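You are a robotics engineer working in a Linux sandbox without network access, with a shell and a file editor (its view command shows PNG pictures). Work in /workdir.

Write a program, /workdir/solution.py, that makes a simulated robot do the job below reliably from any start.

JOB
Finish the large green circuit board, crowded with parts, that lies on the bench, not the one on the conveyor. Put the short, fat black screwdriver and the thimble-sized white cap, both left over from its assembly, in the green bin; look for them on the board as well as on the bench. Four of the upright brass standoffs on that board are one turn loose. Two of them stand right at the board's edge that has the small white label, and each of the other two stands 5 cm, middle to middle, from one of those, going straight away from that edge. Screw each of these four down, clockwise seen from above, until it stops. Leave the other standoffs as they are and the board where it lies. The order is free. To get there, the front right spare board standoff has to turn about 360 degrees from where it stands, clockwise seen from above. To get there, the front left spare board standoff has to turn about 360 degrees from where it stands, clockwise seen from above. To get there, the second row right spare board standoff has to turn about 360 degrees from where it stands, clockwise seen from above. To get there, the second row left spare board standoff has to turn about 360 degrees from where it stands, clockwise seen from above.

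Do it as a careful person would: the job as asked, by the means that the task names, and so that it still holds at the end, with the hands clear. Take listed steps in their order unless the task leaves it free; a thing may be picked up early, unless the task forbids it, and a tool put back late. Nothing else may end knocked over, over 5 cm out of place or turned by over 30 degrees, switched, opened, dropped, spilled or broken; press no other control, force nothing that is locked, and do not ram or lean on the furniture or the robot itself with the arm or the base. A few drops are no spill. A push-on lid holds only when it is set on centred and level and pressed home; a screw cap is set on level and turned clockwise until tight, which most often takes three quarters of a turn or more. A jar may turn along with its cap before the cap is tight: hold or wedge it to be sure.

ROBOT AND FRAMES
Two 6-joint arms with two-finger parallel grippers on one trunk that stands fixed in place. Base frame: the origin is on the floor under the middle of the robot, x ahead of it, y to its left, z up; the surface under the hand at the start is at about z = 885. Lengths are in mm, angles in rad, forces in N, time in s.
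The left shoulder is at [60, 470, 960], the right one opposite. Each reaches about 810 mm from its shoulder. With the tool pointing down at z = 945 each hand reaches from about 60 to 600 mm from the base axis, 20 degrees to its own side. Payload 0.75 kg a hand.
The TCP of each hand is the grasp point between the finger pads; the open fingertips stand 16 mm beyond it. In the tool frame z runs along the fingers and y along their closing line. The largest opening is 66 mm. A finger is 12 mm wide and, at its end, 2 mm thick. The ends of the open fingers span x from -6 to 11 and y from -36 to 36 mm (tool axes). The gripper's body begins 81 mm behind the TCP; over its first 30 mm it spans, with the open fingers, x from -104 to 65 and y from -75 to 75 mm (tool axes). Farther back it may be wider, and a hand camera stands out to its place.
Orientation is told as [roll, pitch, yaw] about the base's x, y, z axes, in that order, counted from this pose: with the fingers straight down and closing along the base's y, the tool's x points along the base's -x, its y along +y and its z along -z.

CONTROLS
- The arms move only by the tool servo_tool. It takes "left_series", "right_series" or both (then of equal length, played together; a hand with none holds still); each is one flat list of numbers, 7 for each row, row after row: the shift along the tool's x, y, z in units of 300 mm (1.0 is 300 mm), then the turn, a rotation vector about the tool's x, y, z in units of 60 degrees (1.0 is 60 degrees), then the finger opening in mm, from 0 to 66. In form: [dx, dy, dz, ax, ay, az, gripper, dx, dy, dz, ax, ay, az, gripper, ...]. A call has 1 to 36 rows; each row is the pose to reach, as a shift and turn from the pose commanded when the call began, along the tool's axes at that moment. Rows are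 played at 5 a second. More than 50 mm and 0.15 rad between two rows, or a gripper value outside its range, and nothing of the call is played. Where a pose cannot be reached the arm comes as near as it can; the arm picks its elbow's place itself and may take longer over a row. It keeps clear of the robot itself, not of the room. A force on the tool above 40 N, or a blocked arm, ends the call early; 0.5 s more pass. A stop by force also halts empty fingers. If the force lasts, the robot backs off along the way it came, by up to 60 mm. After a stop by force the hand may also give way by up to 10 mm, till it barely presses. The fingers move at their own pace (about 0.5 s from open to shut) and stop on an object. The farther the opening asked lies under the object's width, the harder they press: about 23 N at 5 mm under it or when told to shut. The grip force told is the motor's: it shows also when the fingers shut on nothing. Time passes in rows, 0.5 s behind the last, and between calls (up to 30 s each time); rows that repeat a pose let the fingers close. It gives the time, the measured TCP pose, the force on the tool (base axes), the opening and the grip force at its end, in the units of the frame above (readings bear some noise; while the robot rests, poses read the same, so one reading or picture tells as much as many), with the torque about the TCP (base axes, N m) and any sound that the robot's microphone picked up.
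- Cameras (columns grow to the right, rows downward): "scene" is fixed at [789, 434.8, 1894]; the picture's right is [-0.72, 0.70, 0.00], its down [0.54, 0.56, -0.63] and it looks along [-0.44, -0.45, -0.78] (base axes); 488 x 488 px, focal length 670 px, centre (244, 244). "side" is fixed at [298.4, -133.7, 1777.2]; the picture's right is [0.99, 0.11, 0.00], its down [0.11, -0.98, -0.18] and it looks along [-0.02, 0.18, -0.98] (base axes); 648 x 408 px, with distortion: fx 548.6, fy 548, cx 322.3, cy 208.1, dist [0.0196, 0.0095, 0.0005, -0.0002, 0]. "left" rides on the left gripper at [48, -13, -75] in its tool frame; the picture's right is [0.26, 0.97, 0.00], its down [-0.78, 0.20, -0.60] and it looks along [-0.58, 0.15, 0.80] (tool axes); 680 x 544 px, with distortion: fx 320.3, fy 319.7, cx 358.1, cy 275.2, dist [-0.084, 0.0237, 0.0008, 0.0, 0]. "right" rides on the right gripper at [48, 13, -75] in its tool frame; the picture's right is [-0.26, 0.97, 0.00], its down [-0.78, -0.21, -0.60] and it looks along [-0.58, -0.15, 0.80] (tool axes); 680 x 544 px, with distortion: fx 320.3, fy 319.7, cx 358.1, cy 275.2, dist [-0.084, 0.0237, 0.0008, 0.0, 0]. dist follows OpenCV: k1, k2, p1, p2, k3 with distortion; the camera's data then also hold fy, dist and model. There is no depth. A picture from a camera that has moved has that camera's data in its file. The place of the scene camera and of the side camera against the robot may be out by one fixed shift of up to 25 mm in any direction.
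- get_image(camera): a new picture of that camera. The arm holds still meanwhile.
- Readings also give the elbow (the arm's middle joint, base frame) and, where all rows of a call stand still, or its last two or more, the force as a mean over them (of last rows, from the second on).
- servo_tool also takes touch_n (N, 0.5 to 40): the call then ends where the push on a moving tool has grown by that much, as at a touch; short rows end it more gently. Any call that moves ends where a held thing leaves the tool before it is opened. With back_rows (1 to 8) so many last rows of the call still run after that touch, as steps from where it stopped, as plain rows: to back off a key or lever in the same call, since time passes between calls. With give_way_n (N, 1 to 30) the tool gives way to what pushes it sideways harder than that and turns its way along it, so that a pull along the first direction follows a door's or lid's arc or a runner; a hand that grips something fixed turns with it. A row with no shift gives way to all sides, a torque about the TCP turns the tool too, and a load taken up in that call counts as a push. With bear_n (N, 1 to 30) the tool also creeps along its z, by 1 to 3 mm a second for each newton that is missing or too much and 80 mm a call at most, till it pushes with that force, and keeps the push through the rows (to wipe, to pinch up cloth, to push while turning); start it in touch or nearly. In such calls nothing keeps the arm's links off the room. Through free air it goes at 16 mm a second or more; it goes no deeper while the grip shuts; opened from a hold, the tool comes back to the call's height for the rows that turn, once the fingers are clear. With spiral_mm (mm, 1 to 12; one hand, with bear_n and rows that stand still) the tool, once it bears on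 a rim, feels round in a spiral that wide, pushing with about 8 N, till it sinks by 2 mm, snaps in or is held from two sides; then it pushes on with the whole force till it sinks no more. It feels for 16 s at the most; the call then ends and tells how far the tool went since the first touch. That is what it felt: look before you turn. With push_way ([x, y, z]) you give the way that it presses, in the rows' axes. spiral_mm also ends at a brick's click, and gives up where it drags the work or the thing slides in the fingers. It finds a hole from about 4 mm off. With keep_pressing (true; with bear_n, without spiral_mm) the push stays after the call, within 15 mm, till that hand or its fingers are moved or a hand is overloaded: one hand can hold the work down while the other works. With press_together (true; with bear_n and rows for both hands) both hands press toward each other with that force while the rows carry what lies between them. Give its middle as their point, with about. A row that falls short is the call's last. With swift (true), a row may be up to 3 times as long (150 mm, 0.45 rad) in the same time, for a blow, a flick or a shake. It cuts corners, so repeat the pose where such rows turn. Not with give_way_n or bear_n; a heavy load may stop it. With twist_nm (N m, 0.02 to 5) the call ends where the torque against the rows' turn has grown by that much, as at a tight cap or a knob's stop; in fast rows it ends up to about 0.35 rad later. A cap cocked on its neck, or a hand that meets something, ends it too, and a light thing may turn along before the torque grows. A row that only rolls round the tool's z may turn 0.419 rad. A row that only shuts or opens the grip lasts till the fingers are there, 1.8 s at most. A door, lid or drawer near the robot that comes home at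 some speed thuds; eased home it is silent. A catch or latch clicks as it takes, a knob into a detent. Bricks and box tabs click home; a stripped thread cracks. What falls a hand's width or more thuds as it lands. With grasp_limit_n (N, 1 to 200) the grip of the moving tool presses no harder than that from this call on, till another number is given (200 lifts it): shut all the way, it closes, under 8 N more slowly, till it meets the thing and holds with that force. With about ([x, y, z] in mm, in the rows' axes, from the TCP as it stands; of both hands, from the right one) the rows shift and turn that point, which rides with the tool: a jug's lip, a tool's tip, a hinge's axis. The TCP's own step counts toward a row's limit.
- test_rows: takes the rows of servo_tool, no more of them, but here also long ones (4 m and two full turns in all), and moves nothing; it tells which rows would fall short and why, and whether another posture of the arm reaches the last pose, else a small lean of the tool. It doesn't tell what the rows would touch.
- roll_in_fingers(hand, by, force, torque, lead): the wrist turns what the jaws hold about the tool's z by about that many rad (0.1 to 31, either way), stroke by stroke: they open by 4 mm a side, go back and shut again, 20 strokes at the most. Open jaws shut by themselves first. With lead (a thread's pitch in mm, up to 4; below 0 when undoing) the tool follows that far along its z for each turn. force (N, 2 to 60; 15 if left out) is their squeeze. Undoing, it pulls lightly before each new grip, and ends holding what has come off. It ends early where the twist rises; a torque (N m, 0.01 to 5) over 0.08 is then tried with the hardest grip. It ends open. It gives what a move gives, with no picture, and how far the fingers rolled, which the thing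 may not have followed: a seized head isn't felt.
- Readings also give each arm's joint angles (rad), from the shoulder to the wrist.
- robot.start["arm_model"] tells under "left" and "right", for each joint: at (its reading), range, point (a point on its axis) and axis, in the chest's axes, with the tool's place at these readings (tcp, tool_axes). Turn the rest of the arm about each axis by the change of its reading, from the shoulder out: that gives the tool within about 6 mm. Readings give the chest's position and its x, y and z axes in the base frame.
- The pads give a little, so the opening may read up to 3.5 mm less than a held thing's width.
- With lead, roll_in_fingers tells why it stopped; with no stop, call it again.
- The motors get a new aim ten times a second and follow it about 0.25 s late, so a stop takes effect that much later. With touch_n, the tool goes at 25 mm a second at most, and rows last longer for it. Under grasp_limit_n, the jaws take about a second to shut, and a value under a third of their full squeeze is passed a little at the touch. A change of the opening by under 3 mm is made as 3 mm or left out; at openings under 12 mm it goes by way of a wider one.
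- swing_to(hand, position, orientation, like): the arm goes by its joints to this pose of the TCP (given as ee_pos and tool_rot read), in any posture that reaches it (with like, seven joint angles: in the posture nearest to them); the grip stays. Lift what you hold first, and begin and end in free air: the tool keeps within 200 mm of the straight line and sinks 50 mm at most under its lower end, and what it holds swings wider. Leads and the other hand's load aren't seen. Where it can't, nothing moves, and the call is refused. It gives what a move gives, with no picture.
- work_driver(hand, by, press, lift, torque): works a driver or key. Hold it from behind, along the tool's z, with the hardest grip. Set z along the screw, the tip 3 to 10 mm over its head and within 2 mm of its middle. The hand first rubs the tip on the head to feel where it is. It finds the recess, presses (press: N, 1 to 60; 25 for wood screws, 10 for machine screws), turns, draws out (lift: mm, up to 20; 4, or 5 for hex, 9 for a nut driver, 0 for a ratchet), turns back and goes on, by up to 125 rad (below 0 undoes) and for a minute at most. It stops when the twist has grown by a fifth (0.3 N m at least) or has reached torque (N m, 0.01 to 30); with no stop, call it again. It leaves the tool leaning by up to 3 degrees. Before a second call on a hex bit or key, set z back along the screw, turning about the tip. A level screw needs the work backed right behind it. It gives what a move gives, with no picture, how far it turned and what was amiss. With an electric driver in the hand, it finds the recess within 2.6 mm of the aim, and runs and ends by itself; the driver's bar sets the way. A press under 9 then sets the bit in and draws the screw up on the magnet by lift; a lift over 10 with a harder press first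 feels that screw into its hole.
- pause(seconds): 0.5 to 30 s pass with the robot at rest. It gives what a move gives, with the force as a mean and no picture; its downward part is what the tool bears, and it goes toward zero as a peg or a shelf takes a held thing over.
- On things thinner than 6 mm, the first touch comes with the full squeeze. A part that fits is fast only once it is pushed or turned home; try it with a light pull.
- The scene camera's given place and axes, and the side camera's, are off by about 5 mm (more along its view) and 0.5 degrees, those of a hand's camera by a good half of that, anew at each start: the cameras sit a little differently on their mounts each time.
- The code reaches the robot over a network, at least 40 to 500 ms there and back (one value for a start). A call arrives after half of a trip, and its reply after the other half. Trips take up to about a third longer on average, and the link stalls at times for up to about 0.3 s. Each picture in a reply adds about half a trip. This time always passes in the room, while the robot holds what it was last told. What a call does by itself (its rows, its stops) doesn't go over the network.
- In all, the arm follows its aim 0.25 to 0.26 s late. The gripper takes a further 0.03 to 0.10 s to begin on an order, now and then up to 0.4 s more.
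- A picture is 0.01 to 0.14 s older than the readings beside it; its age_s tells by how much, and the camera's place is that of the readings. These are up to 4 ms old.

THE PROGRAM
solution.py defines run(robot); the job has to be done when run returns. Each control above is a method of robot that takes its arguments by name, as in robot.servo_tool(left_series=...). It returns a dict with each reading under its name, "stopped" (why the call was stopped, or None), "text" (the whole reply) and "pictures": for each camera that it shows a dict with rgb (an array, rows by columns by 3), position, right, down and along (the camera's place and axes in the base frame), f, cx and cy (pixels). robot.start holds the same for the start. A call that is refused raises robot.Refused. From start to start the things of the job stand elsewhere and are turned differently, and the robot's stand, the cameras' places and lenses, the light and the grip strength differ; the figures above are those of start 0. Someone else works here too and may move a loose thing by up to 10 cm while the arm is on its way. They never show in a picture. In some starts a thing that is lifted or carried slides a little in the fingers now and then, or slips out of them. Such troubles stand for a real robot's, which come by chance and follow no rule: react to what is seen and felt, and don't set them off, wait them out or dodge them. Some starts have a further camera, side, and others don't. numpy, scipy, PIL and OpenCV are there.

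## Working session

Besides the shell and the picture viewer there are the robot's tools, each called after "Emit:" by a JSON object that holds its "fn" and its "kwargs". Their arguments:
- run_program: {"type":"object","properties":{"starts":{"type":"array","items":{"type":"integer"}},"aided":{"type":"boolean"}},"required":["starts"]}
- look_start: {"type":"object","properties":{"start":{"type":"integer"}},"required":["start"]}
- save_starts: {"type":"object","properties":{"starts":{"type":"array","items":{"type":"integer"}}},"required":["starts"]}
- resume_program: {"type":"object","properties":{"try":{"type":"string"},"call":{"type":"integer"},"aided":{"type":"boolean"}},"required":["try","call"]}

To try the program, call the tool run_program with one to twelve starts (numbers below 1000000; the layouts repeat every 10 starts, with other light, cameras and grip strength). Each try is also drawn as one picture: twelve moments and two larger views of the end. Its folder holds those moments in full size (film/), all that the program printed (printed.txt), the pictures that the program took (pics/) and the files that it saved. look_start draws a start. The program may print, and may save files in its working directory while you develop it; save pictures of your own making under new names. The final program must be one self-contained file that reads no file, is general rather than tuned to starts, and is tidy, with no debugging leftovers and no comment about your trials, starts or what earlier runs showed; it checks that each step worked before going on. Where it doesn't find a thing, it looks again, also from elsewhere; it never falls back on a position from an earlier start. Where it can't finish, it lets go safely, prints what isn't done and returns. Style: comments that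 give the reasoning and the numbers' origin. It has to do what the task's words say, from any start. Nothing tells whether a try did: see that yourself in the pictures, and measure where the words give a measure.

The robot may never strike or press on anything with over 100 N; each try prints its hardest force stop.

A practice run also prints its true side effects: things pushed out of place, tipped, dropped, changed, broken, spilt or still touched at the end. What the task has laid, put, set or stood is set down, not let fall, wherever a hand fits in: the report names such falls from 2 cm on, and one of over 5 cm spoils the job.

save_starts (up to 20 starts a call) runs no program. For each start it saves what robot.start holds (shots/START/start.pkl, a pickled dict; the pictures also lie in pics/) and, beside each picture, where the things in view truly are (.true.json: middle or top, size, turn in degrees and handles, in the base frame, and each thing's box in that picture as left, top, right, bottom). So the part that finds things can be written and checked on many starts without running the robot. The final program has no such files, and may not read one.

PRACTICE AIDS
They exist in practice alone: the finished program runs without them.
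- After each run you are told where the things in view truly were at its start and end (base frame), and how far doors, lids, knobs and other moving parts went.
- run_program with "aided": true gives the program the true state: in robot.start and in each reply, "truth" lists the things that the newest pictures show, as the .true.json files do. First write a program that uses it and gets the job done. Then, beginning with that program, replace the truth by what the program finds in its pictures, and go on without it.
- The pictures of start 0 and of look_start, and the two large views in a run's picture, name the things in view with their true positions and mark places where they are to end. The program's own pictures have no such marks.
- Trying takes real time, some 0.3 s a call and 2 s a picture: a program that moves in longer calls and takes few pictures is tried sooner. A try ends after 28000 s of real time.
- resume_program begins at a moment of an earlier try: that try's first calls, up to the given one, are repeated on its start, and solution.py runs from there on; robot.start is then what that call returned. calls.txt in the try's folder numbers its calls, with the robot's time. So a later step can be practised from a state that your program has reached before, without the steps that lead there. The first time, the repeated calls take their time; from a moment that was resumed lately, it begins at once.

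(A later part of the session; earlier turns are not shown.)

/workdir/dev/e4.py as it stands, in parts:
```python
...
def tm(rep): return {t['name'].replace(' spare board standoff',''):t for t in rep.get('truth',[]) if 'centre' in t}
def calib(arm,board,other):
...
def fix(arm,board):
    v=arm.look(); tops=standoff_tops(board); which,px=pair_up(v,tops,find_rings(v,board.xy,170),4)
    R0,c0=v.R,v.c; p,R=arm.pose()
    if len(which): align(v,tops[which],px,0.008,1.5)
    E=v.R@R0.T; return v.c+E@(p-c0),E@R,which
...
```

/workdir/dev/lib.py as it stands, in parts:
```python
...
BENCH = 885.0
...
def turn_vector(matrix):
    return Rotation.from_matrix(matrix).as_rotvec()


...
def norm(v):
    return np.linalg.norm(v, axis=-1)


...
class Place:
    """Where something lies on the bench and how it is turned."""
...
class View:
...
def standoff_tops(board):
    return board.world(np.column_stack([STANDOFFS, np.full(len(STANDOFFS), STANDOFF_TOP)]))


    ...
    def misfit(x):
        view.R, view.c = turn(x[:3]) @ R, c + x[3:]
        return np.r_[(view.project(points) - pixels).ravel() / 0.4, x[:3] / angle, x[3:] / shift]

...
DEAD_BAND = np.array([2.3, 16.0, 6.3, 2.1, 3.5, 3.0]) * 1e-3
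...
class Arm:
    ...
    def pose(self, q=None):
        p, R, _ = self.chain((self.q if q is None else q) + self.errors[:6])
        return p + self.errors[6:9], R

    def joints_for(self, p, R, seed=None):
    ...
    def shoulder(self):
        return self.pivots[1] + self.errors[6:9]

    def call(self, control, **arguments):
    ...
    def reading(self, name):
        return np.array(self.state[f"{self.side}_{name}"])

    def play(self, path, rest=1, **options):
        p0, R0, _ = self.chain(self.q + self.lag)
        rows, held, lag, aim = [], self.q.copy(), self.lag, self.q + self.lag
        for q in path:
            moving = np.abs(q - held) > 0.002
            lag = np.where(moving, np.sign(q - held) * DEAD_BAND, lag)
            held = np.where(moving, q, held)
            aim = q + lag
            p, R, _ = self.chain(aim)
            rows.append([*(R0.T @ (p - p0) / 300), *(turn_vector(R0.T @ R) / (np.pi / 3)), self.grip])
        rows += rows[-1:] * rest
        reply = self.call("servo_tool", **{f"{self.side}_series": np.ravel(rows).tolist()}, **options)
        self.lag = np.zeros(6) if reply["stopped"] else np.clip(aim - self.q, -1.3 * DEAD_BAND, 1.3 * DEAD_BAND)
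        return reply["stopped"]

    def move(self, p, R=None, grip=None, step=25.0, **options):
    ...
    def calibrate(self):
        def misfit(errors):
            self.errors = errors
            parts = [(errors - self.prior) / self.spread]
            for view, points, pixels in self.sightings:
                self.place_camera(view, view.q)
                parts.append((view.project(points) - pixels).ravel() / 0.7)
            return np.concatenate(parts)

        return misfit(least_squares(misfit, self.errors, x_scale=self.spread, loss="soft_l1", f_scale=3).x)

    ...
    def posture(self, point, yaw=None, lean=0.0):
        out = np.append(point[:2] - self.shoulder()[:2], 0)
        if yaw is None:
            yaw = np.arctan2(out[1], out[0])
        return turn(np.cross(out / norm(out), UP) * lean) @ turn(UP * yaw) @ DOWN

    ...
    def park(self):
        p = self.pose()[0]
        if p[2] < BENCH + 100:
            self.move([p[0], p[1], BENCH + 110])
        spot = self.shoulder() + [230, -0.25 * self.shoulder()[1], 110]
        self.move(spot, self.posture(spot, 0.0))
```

View /workdir/v/a.png

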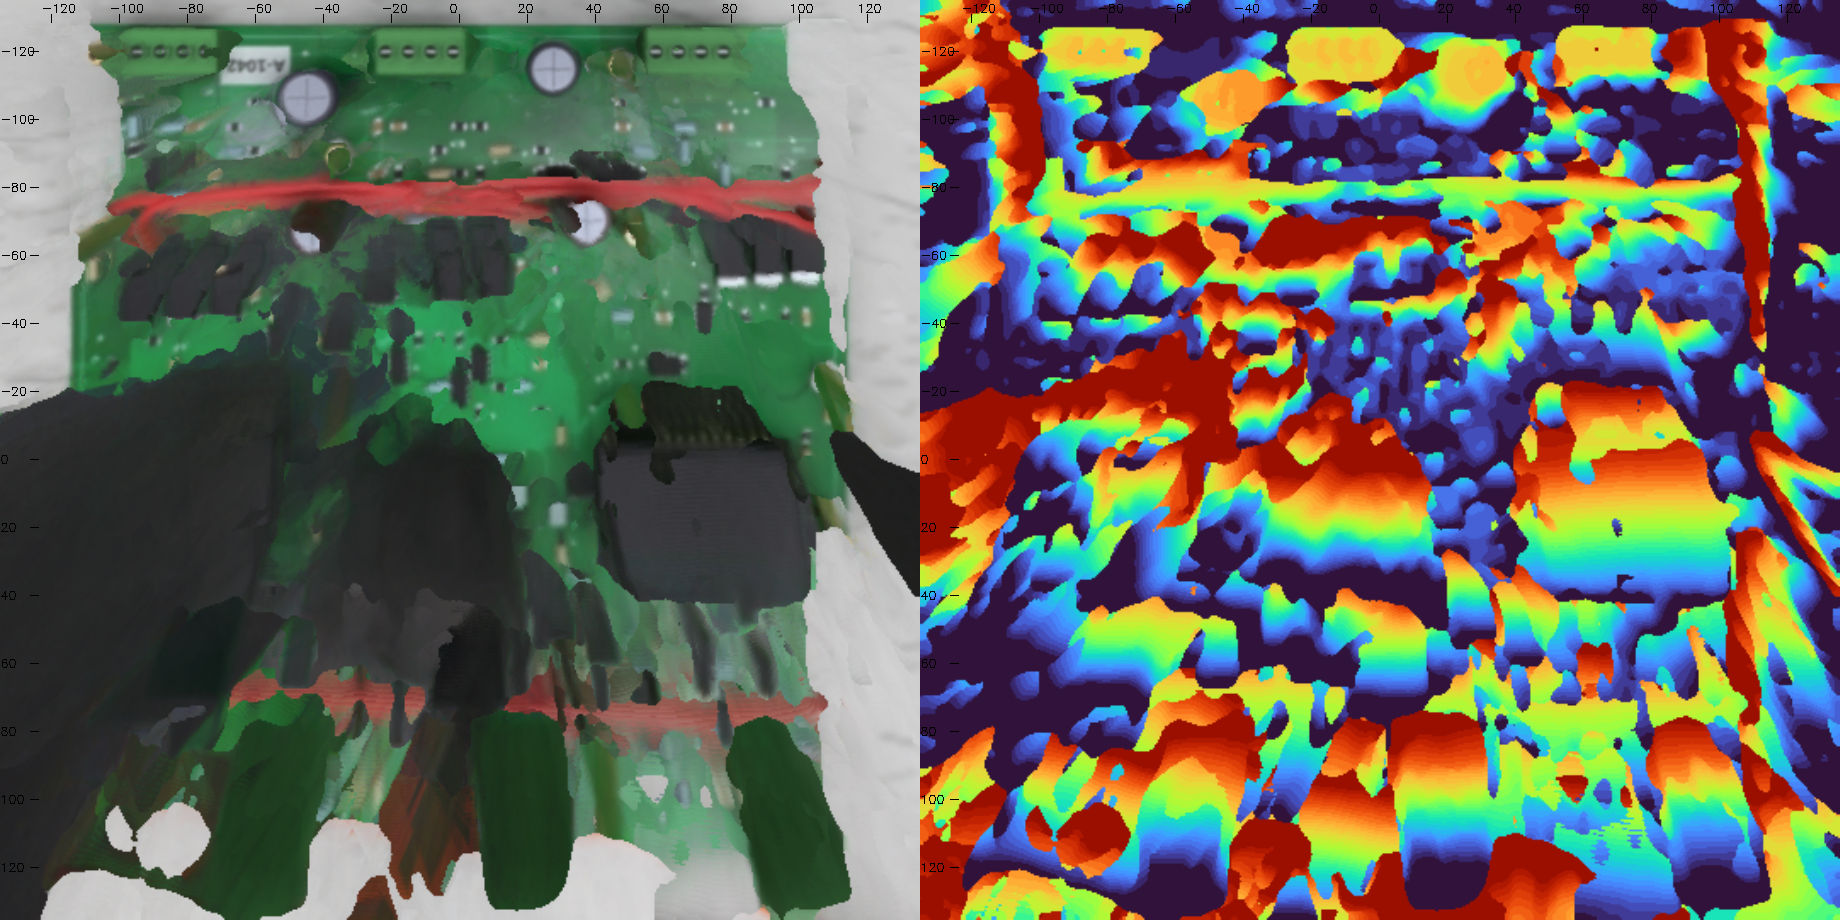

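```bash
cd /workdir
python3 - <<'E'
import re
s=open('src/c_arm.py').read()
s=s.replace("""            lag = np.where(moving, np.sign(q - held) * DEAD_BAND, lag)
""","""            way = np.sign(q - held)
            lag = np.where(moving, way * np.maximum(DEAD_BAND, way * lag), lag)
""")
s=s.replace("np.clip(aim - self.q, -1.3 * DEAD_BAND, 1.3 * DEAD_BAND)","np.clip(aim - self.q, -DEAD_BAND - 0.006, DEAD_BAND + 0.006)")
s=s.replace("moving = np.abs(q - held) > 0.002","moving = np.abs(q - held) > 0.0015")
s=s.replace("""        return misfit(least_squares(misfit, self.errors, x_scale=self.spread, loss="soft_l1", f_scale=3).x)""","""        return misfit(least_squares(misfit, self.errors, x_scale=self.spread, loss="cauchy", f_scale=2.5).x)""")
s=s.replace("""            self.move([p[0], p[1], BENCH + 110])
""","""            inward = self.shoulder() - p
            self.move([*(p + 30 * inward / norm(inward))[:2], BENCH + 110])
""")
open('src/c_arm.py','w').write(s)
s=open('dev/e4.py').read()
open('dev/common.py','w').write(s[:s.index('def run')])
E
cat > dev/e5.py <<'E'
def run(robot):
    L,Rr=Arm(robot,'left'),Arm(robot,'right')
    T=tm(robot.start); board=Place(T['spare circuit board']['centre'],0)
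    calib(L,board,Rr); calib(Rr,board,L)
    names=['front right','front left','second row right','second row left']
    for k,y0,force in ((0,120,5),(2,120,10),(1,-30,15),(3,-60,None)):
        top=standoff_tops(board)[k]; arm=min((L,Rr),key=lambda a:norm(top[:2]-a.shoulder()[:2])); 
        if k==1: Rr.park()
        R=arm.posture(top,np.radians(y0)); print('standoff',k,arm.side,arm.joints_for(top,R),'force',force)
        arm.move(top+[0,0,55],R,grip=14); bias=np.zeros(3)
        for h,n in ((27,2),(11.5,5)):
          for _ in range(n):
            st=arm.move(top+[0,0,h]-bias,R,step=8); p,Rt,which=fix(arm,board); bias=p-arm.pose()[0]
            print('  h',h,'err',p-top,'tilt',np.degrees(turn_vector(Rt@R.T)),which,st)
            if norm((p-top)[:2])<1 and abs(p[2]-top[2]-h)<1: break
        def rows(l,**kw):
            rep=arm.call('servo_tool',**{arm.side+'_series':[float(x) for a,g in l for x in (0,0,0,0,0,a/60,g)]},**kw)
            return ' w%.1f f%.0f T%.2f %s'%(arm.reading('grip_width'),arm.reading('gripper_force'),arm.reading('torque')[2],rep['stopped'] or '')
        for i in range(8):
            o=rows([(0,0)]*3,grasp_limit_n=force or 200)
            o+=rows([(15,0),(30,0)]); o+=rows([(15,0),(30,0)])
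            o+=rows([(0,14),(0,14),(-20,14),(-40,14),(-60,14)])
            t=tm(robot.get_image(camera=arm.side)); g=t.get(names[k],{}); b=t.get('spare circuit board',{})
            print('  ',i,o,g.get('now'),g.get('centre'),b.get('centre'),b.get('yaw'),arm.pose()[0]+bias-top,flush=True)
        arm.grip=14.; arm.move(arm.pose()[0]+[0,0,35],step=10)
        board=Place(b['centre'],np.radians(b['yaw']+90))
E
cat src/*.py dev/common.py dev/e5.py > solution.py
```

```text
(no output)
```

Emit:
{"fn": "run_program", "kwargs": {"starts": [0], "aided": true}}

```text
start 0: the program ran to its end; ended at 306 s after 236 calls; force stops 0; side effects: none; picture: runs/006_start0/film.png
truly, at the start (base frame, mm): stubby screwdriver middle [460.0, 70.0, 903.0], turned -90.0 degrees; green pass bin top [353.0, -125.0, 888.0], turned 13.0 degrees; front right spare board standoff middle [311.0, -8.0, 903.0], turned to 1080.0 degrees (shut 0.0, open 1440.0); front left spare board standoff middle [314.0, 147.0, 903.0], turned to 1080.0 degrees (shut 0.0, open 1440.0); second row right spare board standoff middle [364.0, -6.0, 903.0], turned to 1080.0 degrees (shut 0.0, open 1440.0); second row left spare board standoff middle [364.0, 152.0, 903.0], turned to 1080.0 degrees (shut 0.0, open 1440.0); white dust cap middle [493.0, -75.0, 894.0], turned 72.0 degrees; green pass bin middle [354.0, -125.0, 907.0], turned 13.0 degrees; second row middle spare board standoff middle [341.0, 64.0, 902.0], turned to 1440.0 degrees (shut 0.0, open 1440.0); third row left spare board standoff middle [414.0, 150.0, 902.0], turned to 1440.0 degrees (shut 0.0, open 1440.0); third row right spare board standoff middle [418.0, 64.0, 902.0], turned to 1440.0 degrees (shut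 0.0, open 1440.0); left edge near spare board standoff middle [406.0, 208.0, 902.0], turned to 1440.0 degrees (shut 0.0, open 1440.0); spare circuit board middle [430.0, 100.0, 902.0], turned -90.0 degrees; left edge far spare board standoff middle [447.0, 208.0, 902.0], turned to 1440.0 degrees (shut 0.0, open 1440.0); rear right spare board standoff middle [532.0, -8.0, 902.0], turned to 1440.0 degrees (shut 0.0, open 1440.0); rear left spare board standoff middle [529.0, 143.0, 902.0], turned to 1440.0 degrees (shut 0.0, open 1440.0)
truly, at the end (base frame, mm): stubby screwdriver middle [460.0, 72.0, 903.0], turned -91.0 degrees; green pass bin top [353.0, -125.0, 888.0], turned 13.0 degrees; front right spare board standoff middle [309.0, -3.0, 903.0], turned to 1080.0 degrees (shut 0.0, open 1440.0); front left spare board standoff middle [315.0, 152.0, 902.0], turned to 1440.0 degrees (shut 0.0, open 1440.0); second row right spare board standoff middle [362.0, -2.0, 902.0], turned to 1440.0 degrees (shut 0.0, open 1440.0); second row left spare board standoff middle [366.0, 156.0, 902.0], turned to 1181.2 degrees (shut 0.0, open 1440.0); white dust cap middle [493.0, -75.0, 894.0], turned 72.0 degrees; third row left spare board standoff middle [416.0, 153.0, 902.0], turned to 1440.0 degrees (shut 0.0, open 1440.0); left edge near spare board standoff middle [409.0, 211.0, 902.0], turned to 1440.0 degrees (shut 0.0, open 1440.0); spare circuit board middle [430.0, 102.0, 902.0], turned -91.0 degrees; second row middle spare board standoff middle [341.0, 68.0, 902.0], turned to 1440.0 degrees (shut 0.0, open 1440.0); left edge far spare board standoff middle [450.0, 210.0, 902.0], turned to 1440.0 degrees (shut 0.0, open 1440.0); third row right spare board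 standoff middle [418.0, 66.0, 902.0], turned to 1440.0 degrees (shut 0.0, open 1440.0); rear left spare board standoff middle [530.0, 144.0, 902.0], turned to 1440.0 degrees (shut 0.0, open 1440.0); rear right spare board standoff middle [530.0, -7.0, 902.0], turned to 1440.0 degrees (shut 0.0, open 1440.0); green pass bin middle [354.0, -125.0, 907.0], turned 13.0 degrees
truly, parts that move: front right spare board standoff turns from 0 (shut) to 1440 (open) degrees: 1080 at the start, 1080 to 1080 on the way, 1080 at the end; front left spare board standoff turns from 0 (shut) to 1440 (open) degrees: 1080 at the start, 1080 to 1440 on the way, 1440 at the end; second row right spare board standoff turns from 0 (shut) to 1440 (open) degrees: 1080 at the start, 1080 to 1440 on the way, 1440 at the end; second row left spare board standoff turns from 0 (shut) to 1440 (open) degrees: 1080 at the start, 1080 to 1181.2 on the way, 1181.2 at the end; second row middle spare board standoff turns from 0 (shut) to 1440 (open) degrees: 1440 at the start, 1440 to 1440 on the way, 1440 at the end; third row left spare board standoff turns from 0 (shut) to 1440 (open) degrees: 1440 at the start, 1440 to 1440 on the way, 1440 at the end; third row right spare board standoff turns from 0 (shut) to 1440 (open) degrees: 1440 at the start, 1440 to 1440 on the way, 1440 at the end; left edge near spare board standoff turns from 0 (shut) to 1440 (open) degrees: 1440 at the start, 1440 to 1440 on the way, 1440 at the end
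1.0, 902.0] [429.0, 102.0, 902.0] -91.0 [-0.31  2.15 12.1 ]
   3  w6.4 f20 T-0.01  w6.4 f20 T0.03  w6.4 f20 T0.02  w14.4 f0 T-0.05  1317.3 [313.0, 151.0, 902.0] [429.0, 103.0, 902.0] -91.0 [-0.91  1.84 12.52]
   4  w6.4 f20 T0.03  w6.4 f20 T0.00  w6.4 f21 T0.05  w14.4 f0 T0.04  1376.6 [313.0, 152.0, 902.0] [429.0, 103.0, 902.0] -91.0 [-0.52  2.44 13.1 ]
   5  w6.6 f13 T-0.01  w6.6 f13 T0.10  w6.6 f13 T0.11  w13.6 f0 T-0.07  1435.4 [313.0, 152.0, 902.0] [429.0, 103.0, 902.0] -91.0 [-1.11  1.93 13.33]
   6  w6.4 f19 T-0.08  w6.4 f19 T0.06  w6.4 f18 T0.03  w14.4 f0 T-0.05  1440.0 [313.0, 152.0, 902.0] [428.0, 103.0, 902.0] -91.0 [-0.4   1.94 13.63]
   7  w6.6 f14 T-0.05  w6.6 f13 T0.04  w6.6 f14 T0.03  w13.6 f0 T-0.05  1440.0 [313.0, 152.0, 902.0] [428.0, 103.0, 902.0] -91.0 [-0.9   1.54 14.44]
standoff 3 left [ 0.81  0.35  1.58 -0.04  1.23 -0.27] force None
  h 27 err [ 2.38  0.45 26.84] tilt [-0.07  0.2   0.08] [1 6 7 8 9] None
  h 27 err [-0.43  0.18 23.36] tilt [ 0.03  0.39 -0.25] [1 6 7 8 9] None
  h 11.5 err [ 0.16 -0.69  9.38] tilt [ 0.03  0.34 -0.29] [1 6 7 8 9] None
  h 11.5 err [-0.42 -0.96  9.07] tilt [-0.11  0.52 -0.82] [1 6 7 8 9] None
  h 11.5 err [0.16 0.57 8.7 ] tilt [ 0.2  -0.21  0.22] [0 1 6 7 8] None
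  h 11.5 err [ 0.72 -0.65 12.37] tilt [-0.45 -0.19 -0.41] [1 6 7 8] None
   0  w6.4 f23 T-0.03  w6.4 f23 T-0.01  w6.4 f23 T0.03  w13.6 f0 T-0.04  1139.2 [365.0, 156.0, 902.0] [430.0, 103.0, 902.0] -91.0 [ 2.31 -1.61 14.63]
   1  w6.4 f23 T0.02  w6.4 f23 T-0.03  w6.6 f23 T0.06  w13.6 f0 T0.02  1181.2 [366.0, 156.0, 902.0] [431.0, 102.0, 902.0] -91.0 [ 3.09 -1.79 16.22]
   2  w0.0 f18 T-0.05  w0.0 f18 T-0.01  w0.0 f18 T0.00  w14.0 f0 T-0.02  1181.2 [366.0, 156.0, 902.0] [430.0, 102.0, 902.0] -91.0 [ 3.41 -2.08 17.55]
   3  w0.0 f18 T0.00  w0.0 f18 T0.02  w0.0 f18 T0.01  w14.0 f0 T0.02  1181.2 [366.0, 156.0, 902.0] [430.0, 102.0, 902.0] -91.0 [ 3.51 -2.48 18.46]
   4  w0.0 f18 T0.02  w0.0 f18 T0.08  w0.0 f18 T0.05  w14.0 f0 T-0.02  1181.2 [366.0, 156.0, 902.0] [430.0, 102.0, 902.0] -91.0 [ 3.81 -2.57 19.57]
   5  w0.0 f18 T-0.02  w0.0 f18 T-0.06  w0.0 f18 T0.04  w14.0 f0 T-0.01  1181.2 [366.0, 156.0, 902.0] [430.0, 102.0, 902.0] -91.0 [ 3.71 -2.37 19.97]
   6  w0.0 f18 T0.03  w0.0 f18 T-0.02  w0.0 f18 T0.02  w14.0 f0 T-0.01  1181.2 [366.0, 156.0, 902.0] [430.0, 102.0, 902.0] -91.0 [ 3.01 -2.69 20.38]
   7  w0.0 f18 T-0.03  w0.0 f19 T0.05  w0.0 f18 T0.04  w14.0 f0 T-0.03  1181.2 [366.0, 156.0, 902.0] [430.0, 102.0, 902.0] -91.0 [ 3.4  -2.38 21.18]
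```

```bash
cd /workdir; tail -n +12 $(ls -d runs/*/ | tail -1)printed.txt | cut -c1-200 | head -45
```

```text
right [ 0.59  0.44 -0.42 -1.67 -1.21  0.75] [-4.54 -0.44  0.74  2.78  3.91 -1.91] 12.102907875431747
standoff 0 right [ 1.06  0.66  1.06  0.03  1.45 -1.04] force 5
  h 27 err [-0.21  1.03 27.46] tilt [ 0.08 -0.47  0.27] [0 2 3 6] None
  h 27 err [-1.53 -1.29 25.6 ] tilt [-0.56 -0.14 -0.07] [0 2 3 6] None
  h 11.5 err [ 0.19 -1.56 10.48] tilt [-0.25  0.33 -0.03] [0 2 6] None
  h 11.5 err [ 0.31 -0.18 10.25] tilt [ 0.16  0.33 -0.06] [0 2 6] None
  h 11.5 err [-0.25  0.34  9.42] tilt [ 0.03 -0.21  0.04] [0 2 6] None
  h 11.5 err [-0.23 -1.36  7.95] tilt [-0.16  0.15 -0.16] [0 2 6] None
  h 11.5 err [ 0.59  0.32 15.68] tilt [ 0.15  0.01 -0.17] [0 2 6] None
   0  w0.0 f11 T0.01  w0.0 f11 T0.01  w0.0 f10 T0.03  w14.0 f0 T0.02  1080.0 [311.0, -8.0, 903.0] [430.0, 100.0, 902.0] -90.0 [ 1.69  0.48 15.52]
   1  w0.0 f4 T-0.03  w0.0 f4 T-0.02  w0.0 f4 T0.00  w14.0 f0 T-0.05  1080.0 [311.0, -8.0, 903.0] [430.0, 100.0, 902.0] -90.0 [ 2.21 -0.31 16.85]
   2  w0.0 f13 T0.04  w0.0 f14 T0.01  w0.0 f13 T0.01  w14.0 f0 T-0.02  1080.0 [311.0, -8.0, 903.0] [430.0, 100.0, 902.0] -90.0 [ 1.6   0.59 18.85]
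   3  w0.0 f14 T0.05  w0.0 f13 T-0.02  w0.0 f13 T0.05  w14.0 f0 T-0.04  1080.0 [311.0, -8.0, 903.0] [430.0, 100.0, 902.0] -90.0 [ 2.4   0.7  19.88]
   4  w0.0 f2 T-0.02  w0.0 f2 T0.04  w0.0 f2 T0.02  w14.0 f0 T-0.05  1080.0 [311.0, -8.0, 903.0] [430.0, 100.0, 902.0] -90.0 [ 2.2   1.01 20.59]
   5  w0.0 f5 T0.02  w0.0 f4 T-0.02  w0.0 f5 T0.02  w14.0 f0 T-0.01  1080.0 [311.0, -8.0, 903.0] [430.0, 100.0, 902.0] -90.0 [ 2.69  1.31 21.61]
   6  w0.0 f3 T-0.04  w0.0 f4 T0.02  w0.0 f3 T0.05  w14.0 f0 T0.05  1080.0 [311.0, -8.0, 903.0] [430.0, 100.0, 902.0] -90.0 [ 2.5   1.31 23.21]
   7  w0.0 f13 T0.00  w0.0 f13 T0.02  w0.0 f14 T0.02  w14.0 f0 T0.00  1080.0 [311.0, -8.0, 903.0] [430.0, 100.0, 902.0] -90.0 [ 1.99  1.61 23.1 ]
standoff 2 right [ 0.97  0.8   0.8   0.03  1.56 -1.12] force 10
  h 27 err [ 0.85 -1.13 15.11] tilt [-1.68  0.65  0.22] [1 2 4] None
  h 27 err [ 0.57  0.36 26.4 ] tilt [0.33 0.02 0.04] [ 1  2  4  5 10] None
  h 11.5 err [ 0.36 -0.8  16.69] tilt [ 0.05 -0.21 -0.29] [1 2 4] None
  h 11.5 err [ 0.89 -0.54 10.32] tilt [-0.17 -0.08 -0.59] [1 2 4] None
  h 11.5 err [ 0.63 -0.85  9.87] tilt [-0.59  0.   -0.11] [1 2 4] None
  h 11.5 err [ 0.44 -0.34 11.52] tilt [-0.46 -0.03 -0.05] [1 2 4] None
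   0  w6.6 f20 T0.01  w6.6 f20 T0.04  w6.6 f20 T0.02  w13.6 f0 T-0.01  1139.1 [363.0, -5.0, 902.0] [429.0, 101.0, 902.0] -90.0 [ 0.33  0.81 12.39]
   1  w6.8 f10 T-0.04  w6.8 f10 T0.03  w6.8 f10 T0.04  w13.8 f0 T-0.01  1185.4 [363.0, -5.0, 902.0] [430.0, 101.0, 902.0] -90.0 [-0.27  0.31 11.58]
   2  w6.6 f21 T0.08  w6.6 f21 T0.03  w6.6 f21 T0.07  w13.6 f0 T0.00  1244.5 [363.0, -5.0, 902.0] [430.0, 101.0, 902.0] -90.0 [-0.37  0.51 12.  ]
   3  w6.8 f9 T-0.08  w6.8 f8 T0.05  w6.8 f8 T0.03  w13.8 f0 T-0.01  1303.0 [363.0, -5.0, 902.0] [430.0, 101.0, 902.0] -90.0 [-0.07  0.51 13.79]
   4  w6.8 f9 T-0.01  w6.8 f9 T0.01  w6.8 f9 T0.01  w13.8 f0 T-0.02  1362.4 [363.0, -4.0, 902.0] [430.0, 101.0, 902.0] -90.0 [-0.87  0.61 12.68]
   5  w6.8 f9 T0.02  w6.8 f9 T0.05  w6.8 f9 T0.02  w13.8 f0 T-0.03  1422.1 [363.0, -4.0, 902.0] [430.0, 101.0, 902.0] -90.0 [ 0.22  1.52 14.32]
   6  w6.6 f19 T0.04  w6.4 f20 T0.07  w6.4 f19 T0.06  w14.4 f0 T-0.01  1440.0 [363.0, -5.0, 902.0] [430.0, 101.0, 902.0] -90.0 [-0.17  0.91 14.1 ]
   7  w6.4 f20 T0.02  w6.4 f19 T0.10  w0.0 f1 T-0.03 stopped in row 2 (right hand): the held thing left the tool; the commanded pose is now the measured one w14.0 f0 T-0.03  1440.0 [363.0, -5.0, 902.0
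standoff 1 left [ 0.91  0.27  1.7  -0.04  1.19  0.35] force 15
  h 27 err [-0.05  1.92 24.13] tilt [ 0.27  0.08 -0.05] [0 1] None
  h 27 err [ 0.45  1.28 24.6 ] tilt [0.11 0.03 0.18] [0 1] None
  h 11.5 err [-0.14 -0.12  7.81] tilt [-0.02  0.35 -0.22] [1] None
  h 11.5 err [ 0.83 -0.02  9.44] tilt [ 0.15  0.17 -0.32] [1] None
  h 11.5 err [ 0.8  -0.   10.76] tilt [ 0.11 -0.04  0.22] [1] None
   0  w6.8 f14 T0.04  w6.8 f15 T0.05  w6.8 f15 T0.02  w13.6 f0 T-0.05  1139.1 [314.0, 151.0, 902.0] [430.0, 102.0, 902.0] -91.0 [-0.09  1.64 11.31]
   1  w6.8 f14 T-0.02  w6.8 f13 T0.10  w6.8 f14 T0.01  w13.6 f0 T-0.07  1198.1 [314.0, 151.0, 902.0] [429.0, 102.0, 902.0] -91.0 [-0.6   1.83 11.71]
   2  w6.6 f17 T0.04  w6.6 f18 T-0.01  w6.6 f17 T0.02  w13.6 f0 T-0.03  1257.7 [314.0, 151.0, 902.0] [429.0, 102.0, 902.0] -91.0 [-0.31  2.15 12.1 ]
   3  w6.4 f20 T-0.01  w6.4 f20 T0.03  w6.4 f20 T0.02  w14.4 f0 T-0.05  1317.3 [313.0, 151.0, 902.0] [429.0, 103.0, 902.0] -91.0 [-0.91  1.84 12.52]
   4  w6.4 f20 T0.03  w6.4 f20 T0.00  w6.4 f21 T0.05  w14.4 f0 T0.04  1376.6 [313.0, 152.0, 902.0] [429.0, 103.0, 902.0] -91.0 [-0.52  2.44 13.1 ]
   5  w6.6 f13 T-0.01  w6.6 f13 T0.10  w6.6 f13 T0.11  w13.6 f0 T-0.07  1435.4 [313.0, 152.0, 902.0] [429.0, 103.0, 902.0] -91.0 [-1.11  1.93 13.33]
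   6  w6.4 f19 T-0.08  w6.4 f19 T0.06  w6.4 f18 T0.03  w14.4 f0 T-0.05  1440.0 [313.0, 152.0, 902.0] [428.0, 103.0, 902.0] -91.0 [-0.4   1.94 13.63]
```

```bash
cd /workdir && ls -la . src dev runs && cat src/a_geom.py src/b_board.py
```

```text
.:
total 60
drwxr-xr-x  9 agent agent  4096 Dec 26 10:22 .
drwxr-xr-x 22 root  root   4096 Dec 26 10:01 ..
drwxr-xr-x  2 agent agent  4096 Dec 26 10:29 dev
drwxr-xr-x  2 agent agent  4096 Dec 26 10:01 pics
drwxr-xr-x 15 agent agent  4096 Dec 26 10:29 runs
drwxr-xr-x 22 agent agent  4096 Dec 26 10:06 shots
-rw-r--r--  1 agent agent 19582 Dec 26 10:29 solution.py
drwxr-xr-x  2 agent agent  4096 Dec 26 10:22 src
drwxr-xr-x  3 agent agent  4096 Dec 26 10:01 start0
drwxr-xr-x  2 agent agent  4096 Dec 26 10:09 v

dev:
total 175520
drwxr-xr-x 2 agent agent      4096 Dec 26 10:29 .
drwxr-xr-x 9 agent agent      4096 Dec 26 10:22 ..
-rw-r--r-- 1 agent agent      2959 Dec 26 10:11 base.py
-rw-r--r-- 1 agent agent      1410 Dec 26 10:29 common.py
-rw-r--r-- 1 agent agent       866 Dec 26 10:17 data.py
-rw-r--r-- 1 agent agent      1277 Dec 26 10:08 e1.py
-rw-r--r-- 1 agent agent      1383 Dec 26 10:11 e2.py
-rw-r--r-- 1 agent agent      1796 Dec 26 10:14 e3.py
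-rw-r--r-- 1 agent agent      2540 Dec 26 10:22 e4.py
-rw-r--r-- 1 agent agent      1786 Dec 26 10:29 e5.py
-rw-r--r-- 1 agent agent    276210 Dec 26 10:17 fits.pkl
-rw-r--r-- 1 agent agent   5853868 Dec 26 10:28 height.pkl
-rw-r--r-- 1 agent agent     16267 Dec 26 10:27 lib.py
-rw-r--r-- 1 agent agent       571 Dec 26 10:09 mont.py
-rw-r--r-- 1 agent agent       728 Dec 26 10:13 plot.py
-rw-r--r-- 1 agent agent    339027 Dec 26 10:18 rings.pkl
-rw-r--r-- 1 agent agent      1139 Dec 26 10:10 t1.py
-rw-r--r-- 1 agent agent      1832 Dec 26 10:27 t10.py
-rw-r--r-- 1 agent agent       987 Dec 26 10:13 t2.py
-rw-r--r-- 1 agent agent       457 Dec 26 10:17 t3.py
-rw-r--r-- 1 agent agent      1999 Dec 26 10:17 t4.py
-rw-r--r-- 1 agent agent      1353 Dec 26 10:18 t5.py
-rw-r--r-- 1 agent agent      2774 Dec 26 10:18 t6.py
-rw-r--r-- 1 agent agent       797 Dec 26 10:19 t7.py
-rw-r--r-- 1 agent agent      2887 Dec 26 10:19 t8.py
-rw-r--r-- 1 agent agent      1066 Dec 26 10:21 t9.py
-rw-r--r-- 1 agent agent       634 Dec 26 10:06 tab.py
-rw-r--r-- 1 agent agent 173139709 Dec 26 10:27 views.pkl
-rw-r--r-- 1 agent agent      3736 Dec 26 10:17 vis.py

runs:
total 60
drwxr-xr-x 15 agent agent 4096 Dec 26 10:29 .
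drwxr-xr-x  9 agent agent 4096 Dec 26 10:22 ..
drwxr-xr-x  4 agent agent 4096 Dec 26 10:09 002_start0
drwxr-xr-x  4 agent agent 4096 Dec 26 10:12 003_start1
drwxr-xr-x  4 agent agent 4096 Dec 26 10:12 003_start12
drwxr-xr-x  4 agent agent 4096 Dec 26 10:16 004_start1
drwxr-xr-x  4 agent agent 4096 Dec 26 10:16 004_start14
drwxr-xr-x  4 agent agent 4096 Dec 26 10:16 004_start16
drwxr-xr-x  4 agent agent 4096 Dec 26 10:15 004_start2
drwxr-xr-x  4 agent agent 4096 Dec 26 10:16 004_start3
drwxr-xr-x  4 agent agent 4096 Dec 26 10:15 004_start5
drwxr-xr-x  4 agent agent 4096 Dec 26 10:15 004_start7
drwxr-xr-x  4 agent agent 4096 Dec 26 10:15 004_start8
drwxr-xr-x  4 agent agent 4096 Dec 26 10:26 005_start0
drwxr-xr-x  4 agent agent 4096 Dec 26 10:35 006_start0

src:
total 28
drwxr-xr-x 2 agent agent 4096 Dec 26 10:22 .
drwxr-xr-x 9 agent agent 4096 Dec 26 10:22 ..
-rw-r--r-- 1 agent agent 3452 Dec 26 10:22 a_geom.py
-rw-r--r-- 1 agent agent 3637 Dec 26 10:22 b_board.py
-rw-r--r-- 1 agent agent 9297 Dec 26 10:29 c_arm.py
import itertools

import cv2
import numpy as np
from scipy.optimize import least_squares
from scipy.spatial.transform import Rotation

BENCH = 885.0
UP = np.array([0.0, 0.0, 1.0])
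DOWN = np.diag([-1.0, 1.0, -1.0])
TIP = 16.5
OPEN = 66.0

BOARD_HALF = np.array([128.0, 114.0])
STANDOFF_TOP = BENCH + 32.5
STANDOFFS = np.array([
    [-119.0, -107.8], [-116.0, 47.0], [-66.0, -106.3], [-66.0, 52.0], [-89.0, -36.1],
    [-15.6, 49.9], [-12.0, -36.1], [-24.0, 108.0], [17.0, 108.0], [102.0, -107.8], [98.9, 43.2]])


class Trouble(Exception):
    """A step did not work and could not be mended on the spot."""


def turn(vector):
    return cv2.Rodrigues(np.asarray(vector, float))[0]


def turn_vector(matrix):
    return Rotation.from_matrix(matrix).as_rotvec()


def heading(angle):
    return np.array([np.cos(angle), np.sin(angle), 0.0])


def norm(v):
    return np.linalg.norm(v, axis=-1)


def grid(centre, half, step, z):
    t = np.arange(-half, half + step / 2, step)
    x, y = np.meshgrid(centre[0] + t, centre[1] + t, indexing="ij")
    return np.dstack([x, y, np.full_like(x, z)])


class Place:
    """Where something lies on the bench and how it is turned."""

    def __init__(self, xy, yaw=0.0):
        self.xy, self.yaw = np.array(xy[:2], float), float(yaw)

    def world(self, points):
        return np.asarray(points, float) @ turn(UP * self.yaw).T + [*self.xy, 0.0]

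    def local(self, points):
        return (np.asarray(points, float) - [*self.xy, 0.0]) @ turn(UP * self.yaw)


class View:
    def __init__(self, picture):
        self.K = np.array([[picture["f"], 0, picture["cx"]], [0, picture["fy"], picture["cy"]], [0, 0, 1.0]])
        self.dist = np.array(picture["dist"], float)
        axes = np.column_stack([picture["right"], picture["down"], picture["along"]])
        self.R = Rotation.from_matrix(axes).as_matrix()
        self.c = np.array(picture["position"], float)
        self.rgb = picture["rgb"].astype(np.float32)
        pixels = self.rgb[::4, ::4].reshape(-1, 3)
        high, low = pixels.max(1), pixels.min(1)
        pale = pixels[(low >= 0.7 * high) & (low >= 0.6 * np.percentile(low, 97))]
        self.image = self.rgb / np.maximum(np.median(pale if len(pale) else pixels, 0), 1.0)

    def project(self, points):
        cam = (np.asarray(points, float) - self.c) @ self.R
        depth = np.maximum(cam[..., 2], 1e-3)
        x, y = cam[..., 0] / depth, cam[..., 1] / depth
        r2 = np.minimum(x * x + y * y, 4.0)
        k1, k2, p1, p2, k3 = self.dist
        gain = 1 + r2 * (k1 + r2 * (k2 + r2 * k3))
        u = x * gain + 2 * p1 * x * y + p2 * (r2 + 2 * x * x)
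        v = y * gain + 2 * p2 * x * y + p1 * (r2 + 2 * y * y)
        return np.stack([self.K[0, 0] * u + self.K[0, 2], self.K[1, 1] * v + self.K[1, 2]], -1)

    def on_plane(self, pixels, z):
        pixels = np.asarray(pixels, float).reshape(-1, 1, 2)
        flat = cv2.undistortPointsIter(pixels, self.K, self.dist, None, None, (3, 20, 1e-4))[:, 0]
        rays = np.column_stack([flat, np.ones(len(flat))]) @ self.R.T
        return self.c + rays * ((z - self.c[2]) / np.minimum(rays[:, 2], -1e-3))[:, None]


def sample(image, pixels, how=cv2.INTER_LINEAR):
    pixels = np.clip(pixels, -9, 9999).astype(np.float32)
    return cv2.remap(image, pixels[..., 0], pixels[..., 1], how)


def shifted(image, rows, columns):
    return cv2.warpAffine(image, np.float32([[1, 0, -columns], [0, 1, -rows]]), image.shape[1::-1])


def standoff_tops(board):
    return board.world(np.column_stack([STANDOFFS, np.full(len(STANDOFFS), STANDOFF_TOP)]))


def find_rings(view, centre, half, step=0.4):
    plane = grid(centre, half, step, STANDOFF_TOP)
    flat = sample(view.image, view.project(plane), cv2.INTER_CUBIC)
    light = cv2.GaussianBlur(0.6 * flat[..., 0] + 0.4 * flat[..., 1], (0, 0), 0.35 / step)
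    yellow = flat[..., 0] - flat[..., 2]
    darkest, ring, brass = np.full_like(light, np.inf), np.zeros_like(light), np.zeros_like(light)
    for angle in np.arange(12) * np.pi / 6:
        offset = 2.3 / step * heading(angle)[:2]
        there = shifted(light, *offset)
        darkest = np.minimum(darkest, there)
        ring += there / 12
        brass += shifted(yellow, *offset) / 12
    score = (darkest - light) / (ring + 0.1)
    peaks = ((score == cv2.dilate(score, np.ones((9, 9)))) & (score > 0.1) & (ring > 0.55)
             & (brass > 0.04 * ring) & (brass < 0.5 * ring))
    found, hole, span = [], ring - light, np.arange(-3, 4)
    for i, j in np.argwhere(peaks[3:-3, 3:-3]) + 3:
        weight = hole[i - 3:i + 4, j - 3:j + 4]
        weight = np.maximum(weight - 0.6 * weight.max(), 0)
        middle = np.array([weight.sum(1) @ span, weight.sum(0) @ span, 0]) / weight.sum()
        found.append((score[i, j] * ring[i, j], plane[i, j] + step * middle))
    found.sort(key=lambda item: -item[0])
    return view.project(np.array([point for _, point in found[:30]]).reshape(-1, 3))


def pair_up(view, tops, rings, tolerance):
    if not len(rings):
        return np.zeros(0, int), rings
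    apart = norm(view.on_plane(rings, STANDOFF_TOP)[None] - tops[:, None])
    seen = np.nonzero(apart.min(1) < tolerance)[0]
    return seen, rings[apart.argmin(1)[seen]]


def align(view, points, pixels, angle, shift):
    R, c = view.R, view.c

    def misfit(x):
        view.R, view.c = turn(x[:3]) @ R, c + x[3:]
        return np.r_[(view.project(points) - pixels).ravel() / 0.4, x[:3] / angle, x[3:] / shift]

    return misfit(least_squares(misfit, np.zeros(6), x_scale=[0.01] * 3 + [1.0] * 3, loss="soft_l1").x)


def recognise_board(view):
    rings = find_rings(view, view.on_plane([[view.K[0, 2], 170]], STANDOFF_TOP)[0], 280, 0.5)
    if len(rings) < 5:
        return None
    seen = view.on_plane(rings, STANDOFF_TOP) @ [1, 1j, 0]
    model = STANDOFFS @ [1, 1j]
    i, j = np.triu_indices(len(seen), 1)
    k, l = np.array(list(itertools.permutations(range(len(model)), 2))).T
    factor = (seen[j] - seen[i])[:, None] / (model[l] - model[k])
    a, b = np.nonzero(np.abs(np.abs(factor) - 1) < 0.15)
    factor = factor[a, b]
    origin = seen[i[a]] - factor * model[k[b]]
    apart = np.abs((origin[:, None] + factor[:, None] * model)[..., None] - seen)
    votes = np.maximum(0, 1 - (apart.min(2) / 7) ** 2).sum(1)
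    R, c, best = view.R, view.c, None
    for guess in np.argsort(-votes)[:10]:
        board = Place([origin[guess].real, origin[guess].imag], np.angle(factor[guess]))
        tops = standoff_tops(board)
        which = np.nonzero(apart[guess].min(1) < 4)[0]
        pixels = rings[apart[guess].argmin(1)[which]]
        for tolerance in (4.0, 1.5, 0.7):
            if len(which) < 3:
                break
            view.R, view.c = R, c
            align(view, tops[which], pixels, 0.06, 30.0)
            which, pixels = pair_up(view, tops, rings, tolerance)
        plausible = norm(turn_vector(view.R @ R.T)[:2]) < 0.2 and abs(view.c[2] - c[2]) < 35
        if plausible and len(which) >= (len(best[1]) + 1 if best else 5):
            best = board, which, pixels
    view.R, view.c = R, c
    return best
```

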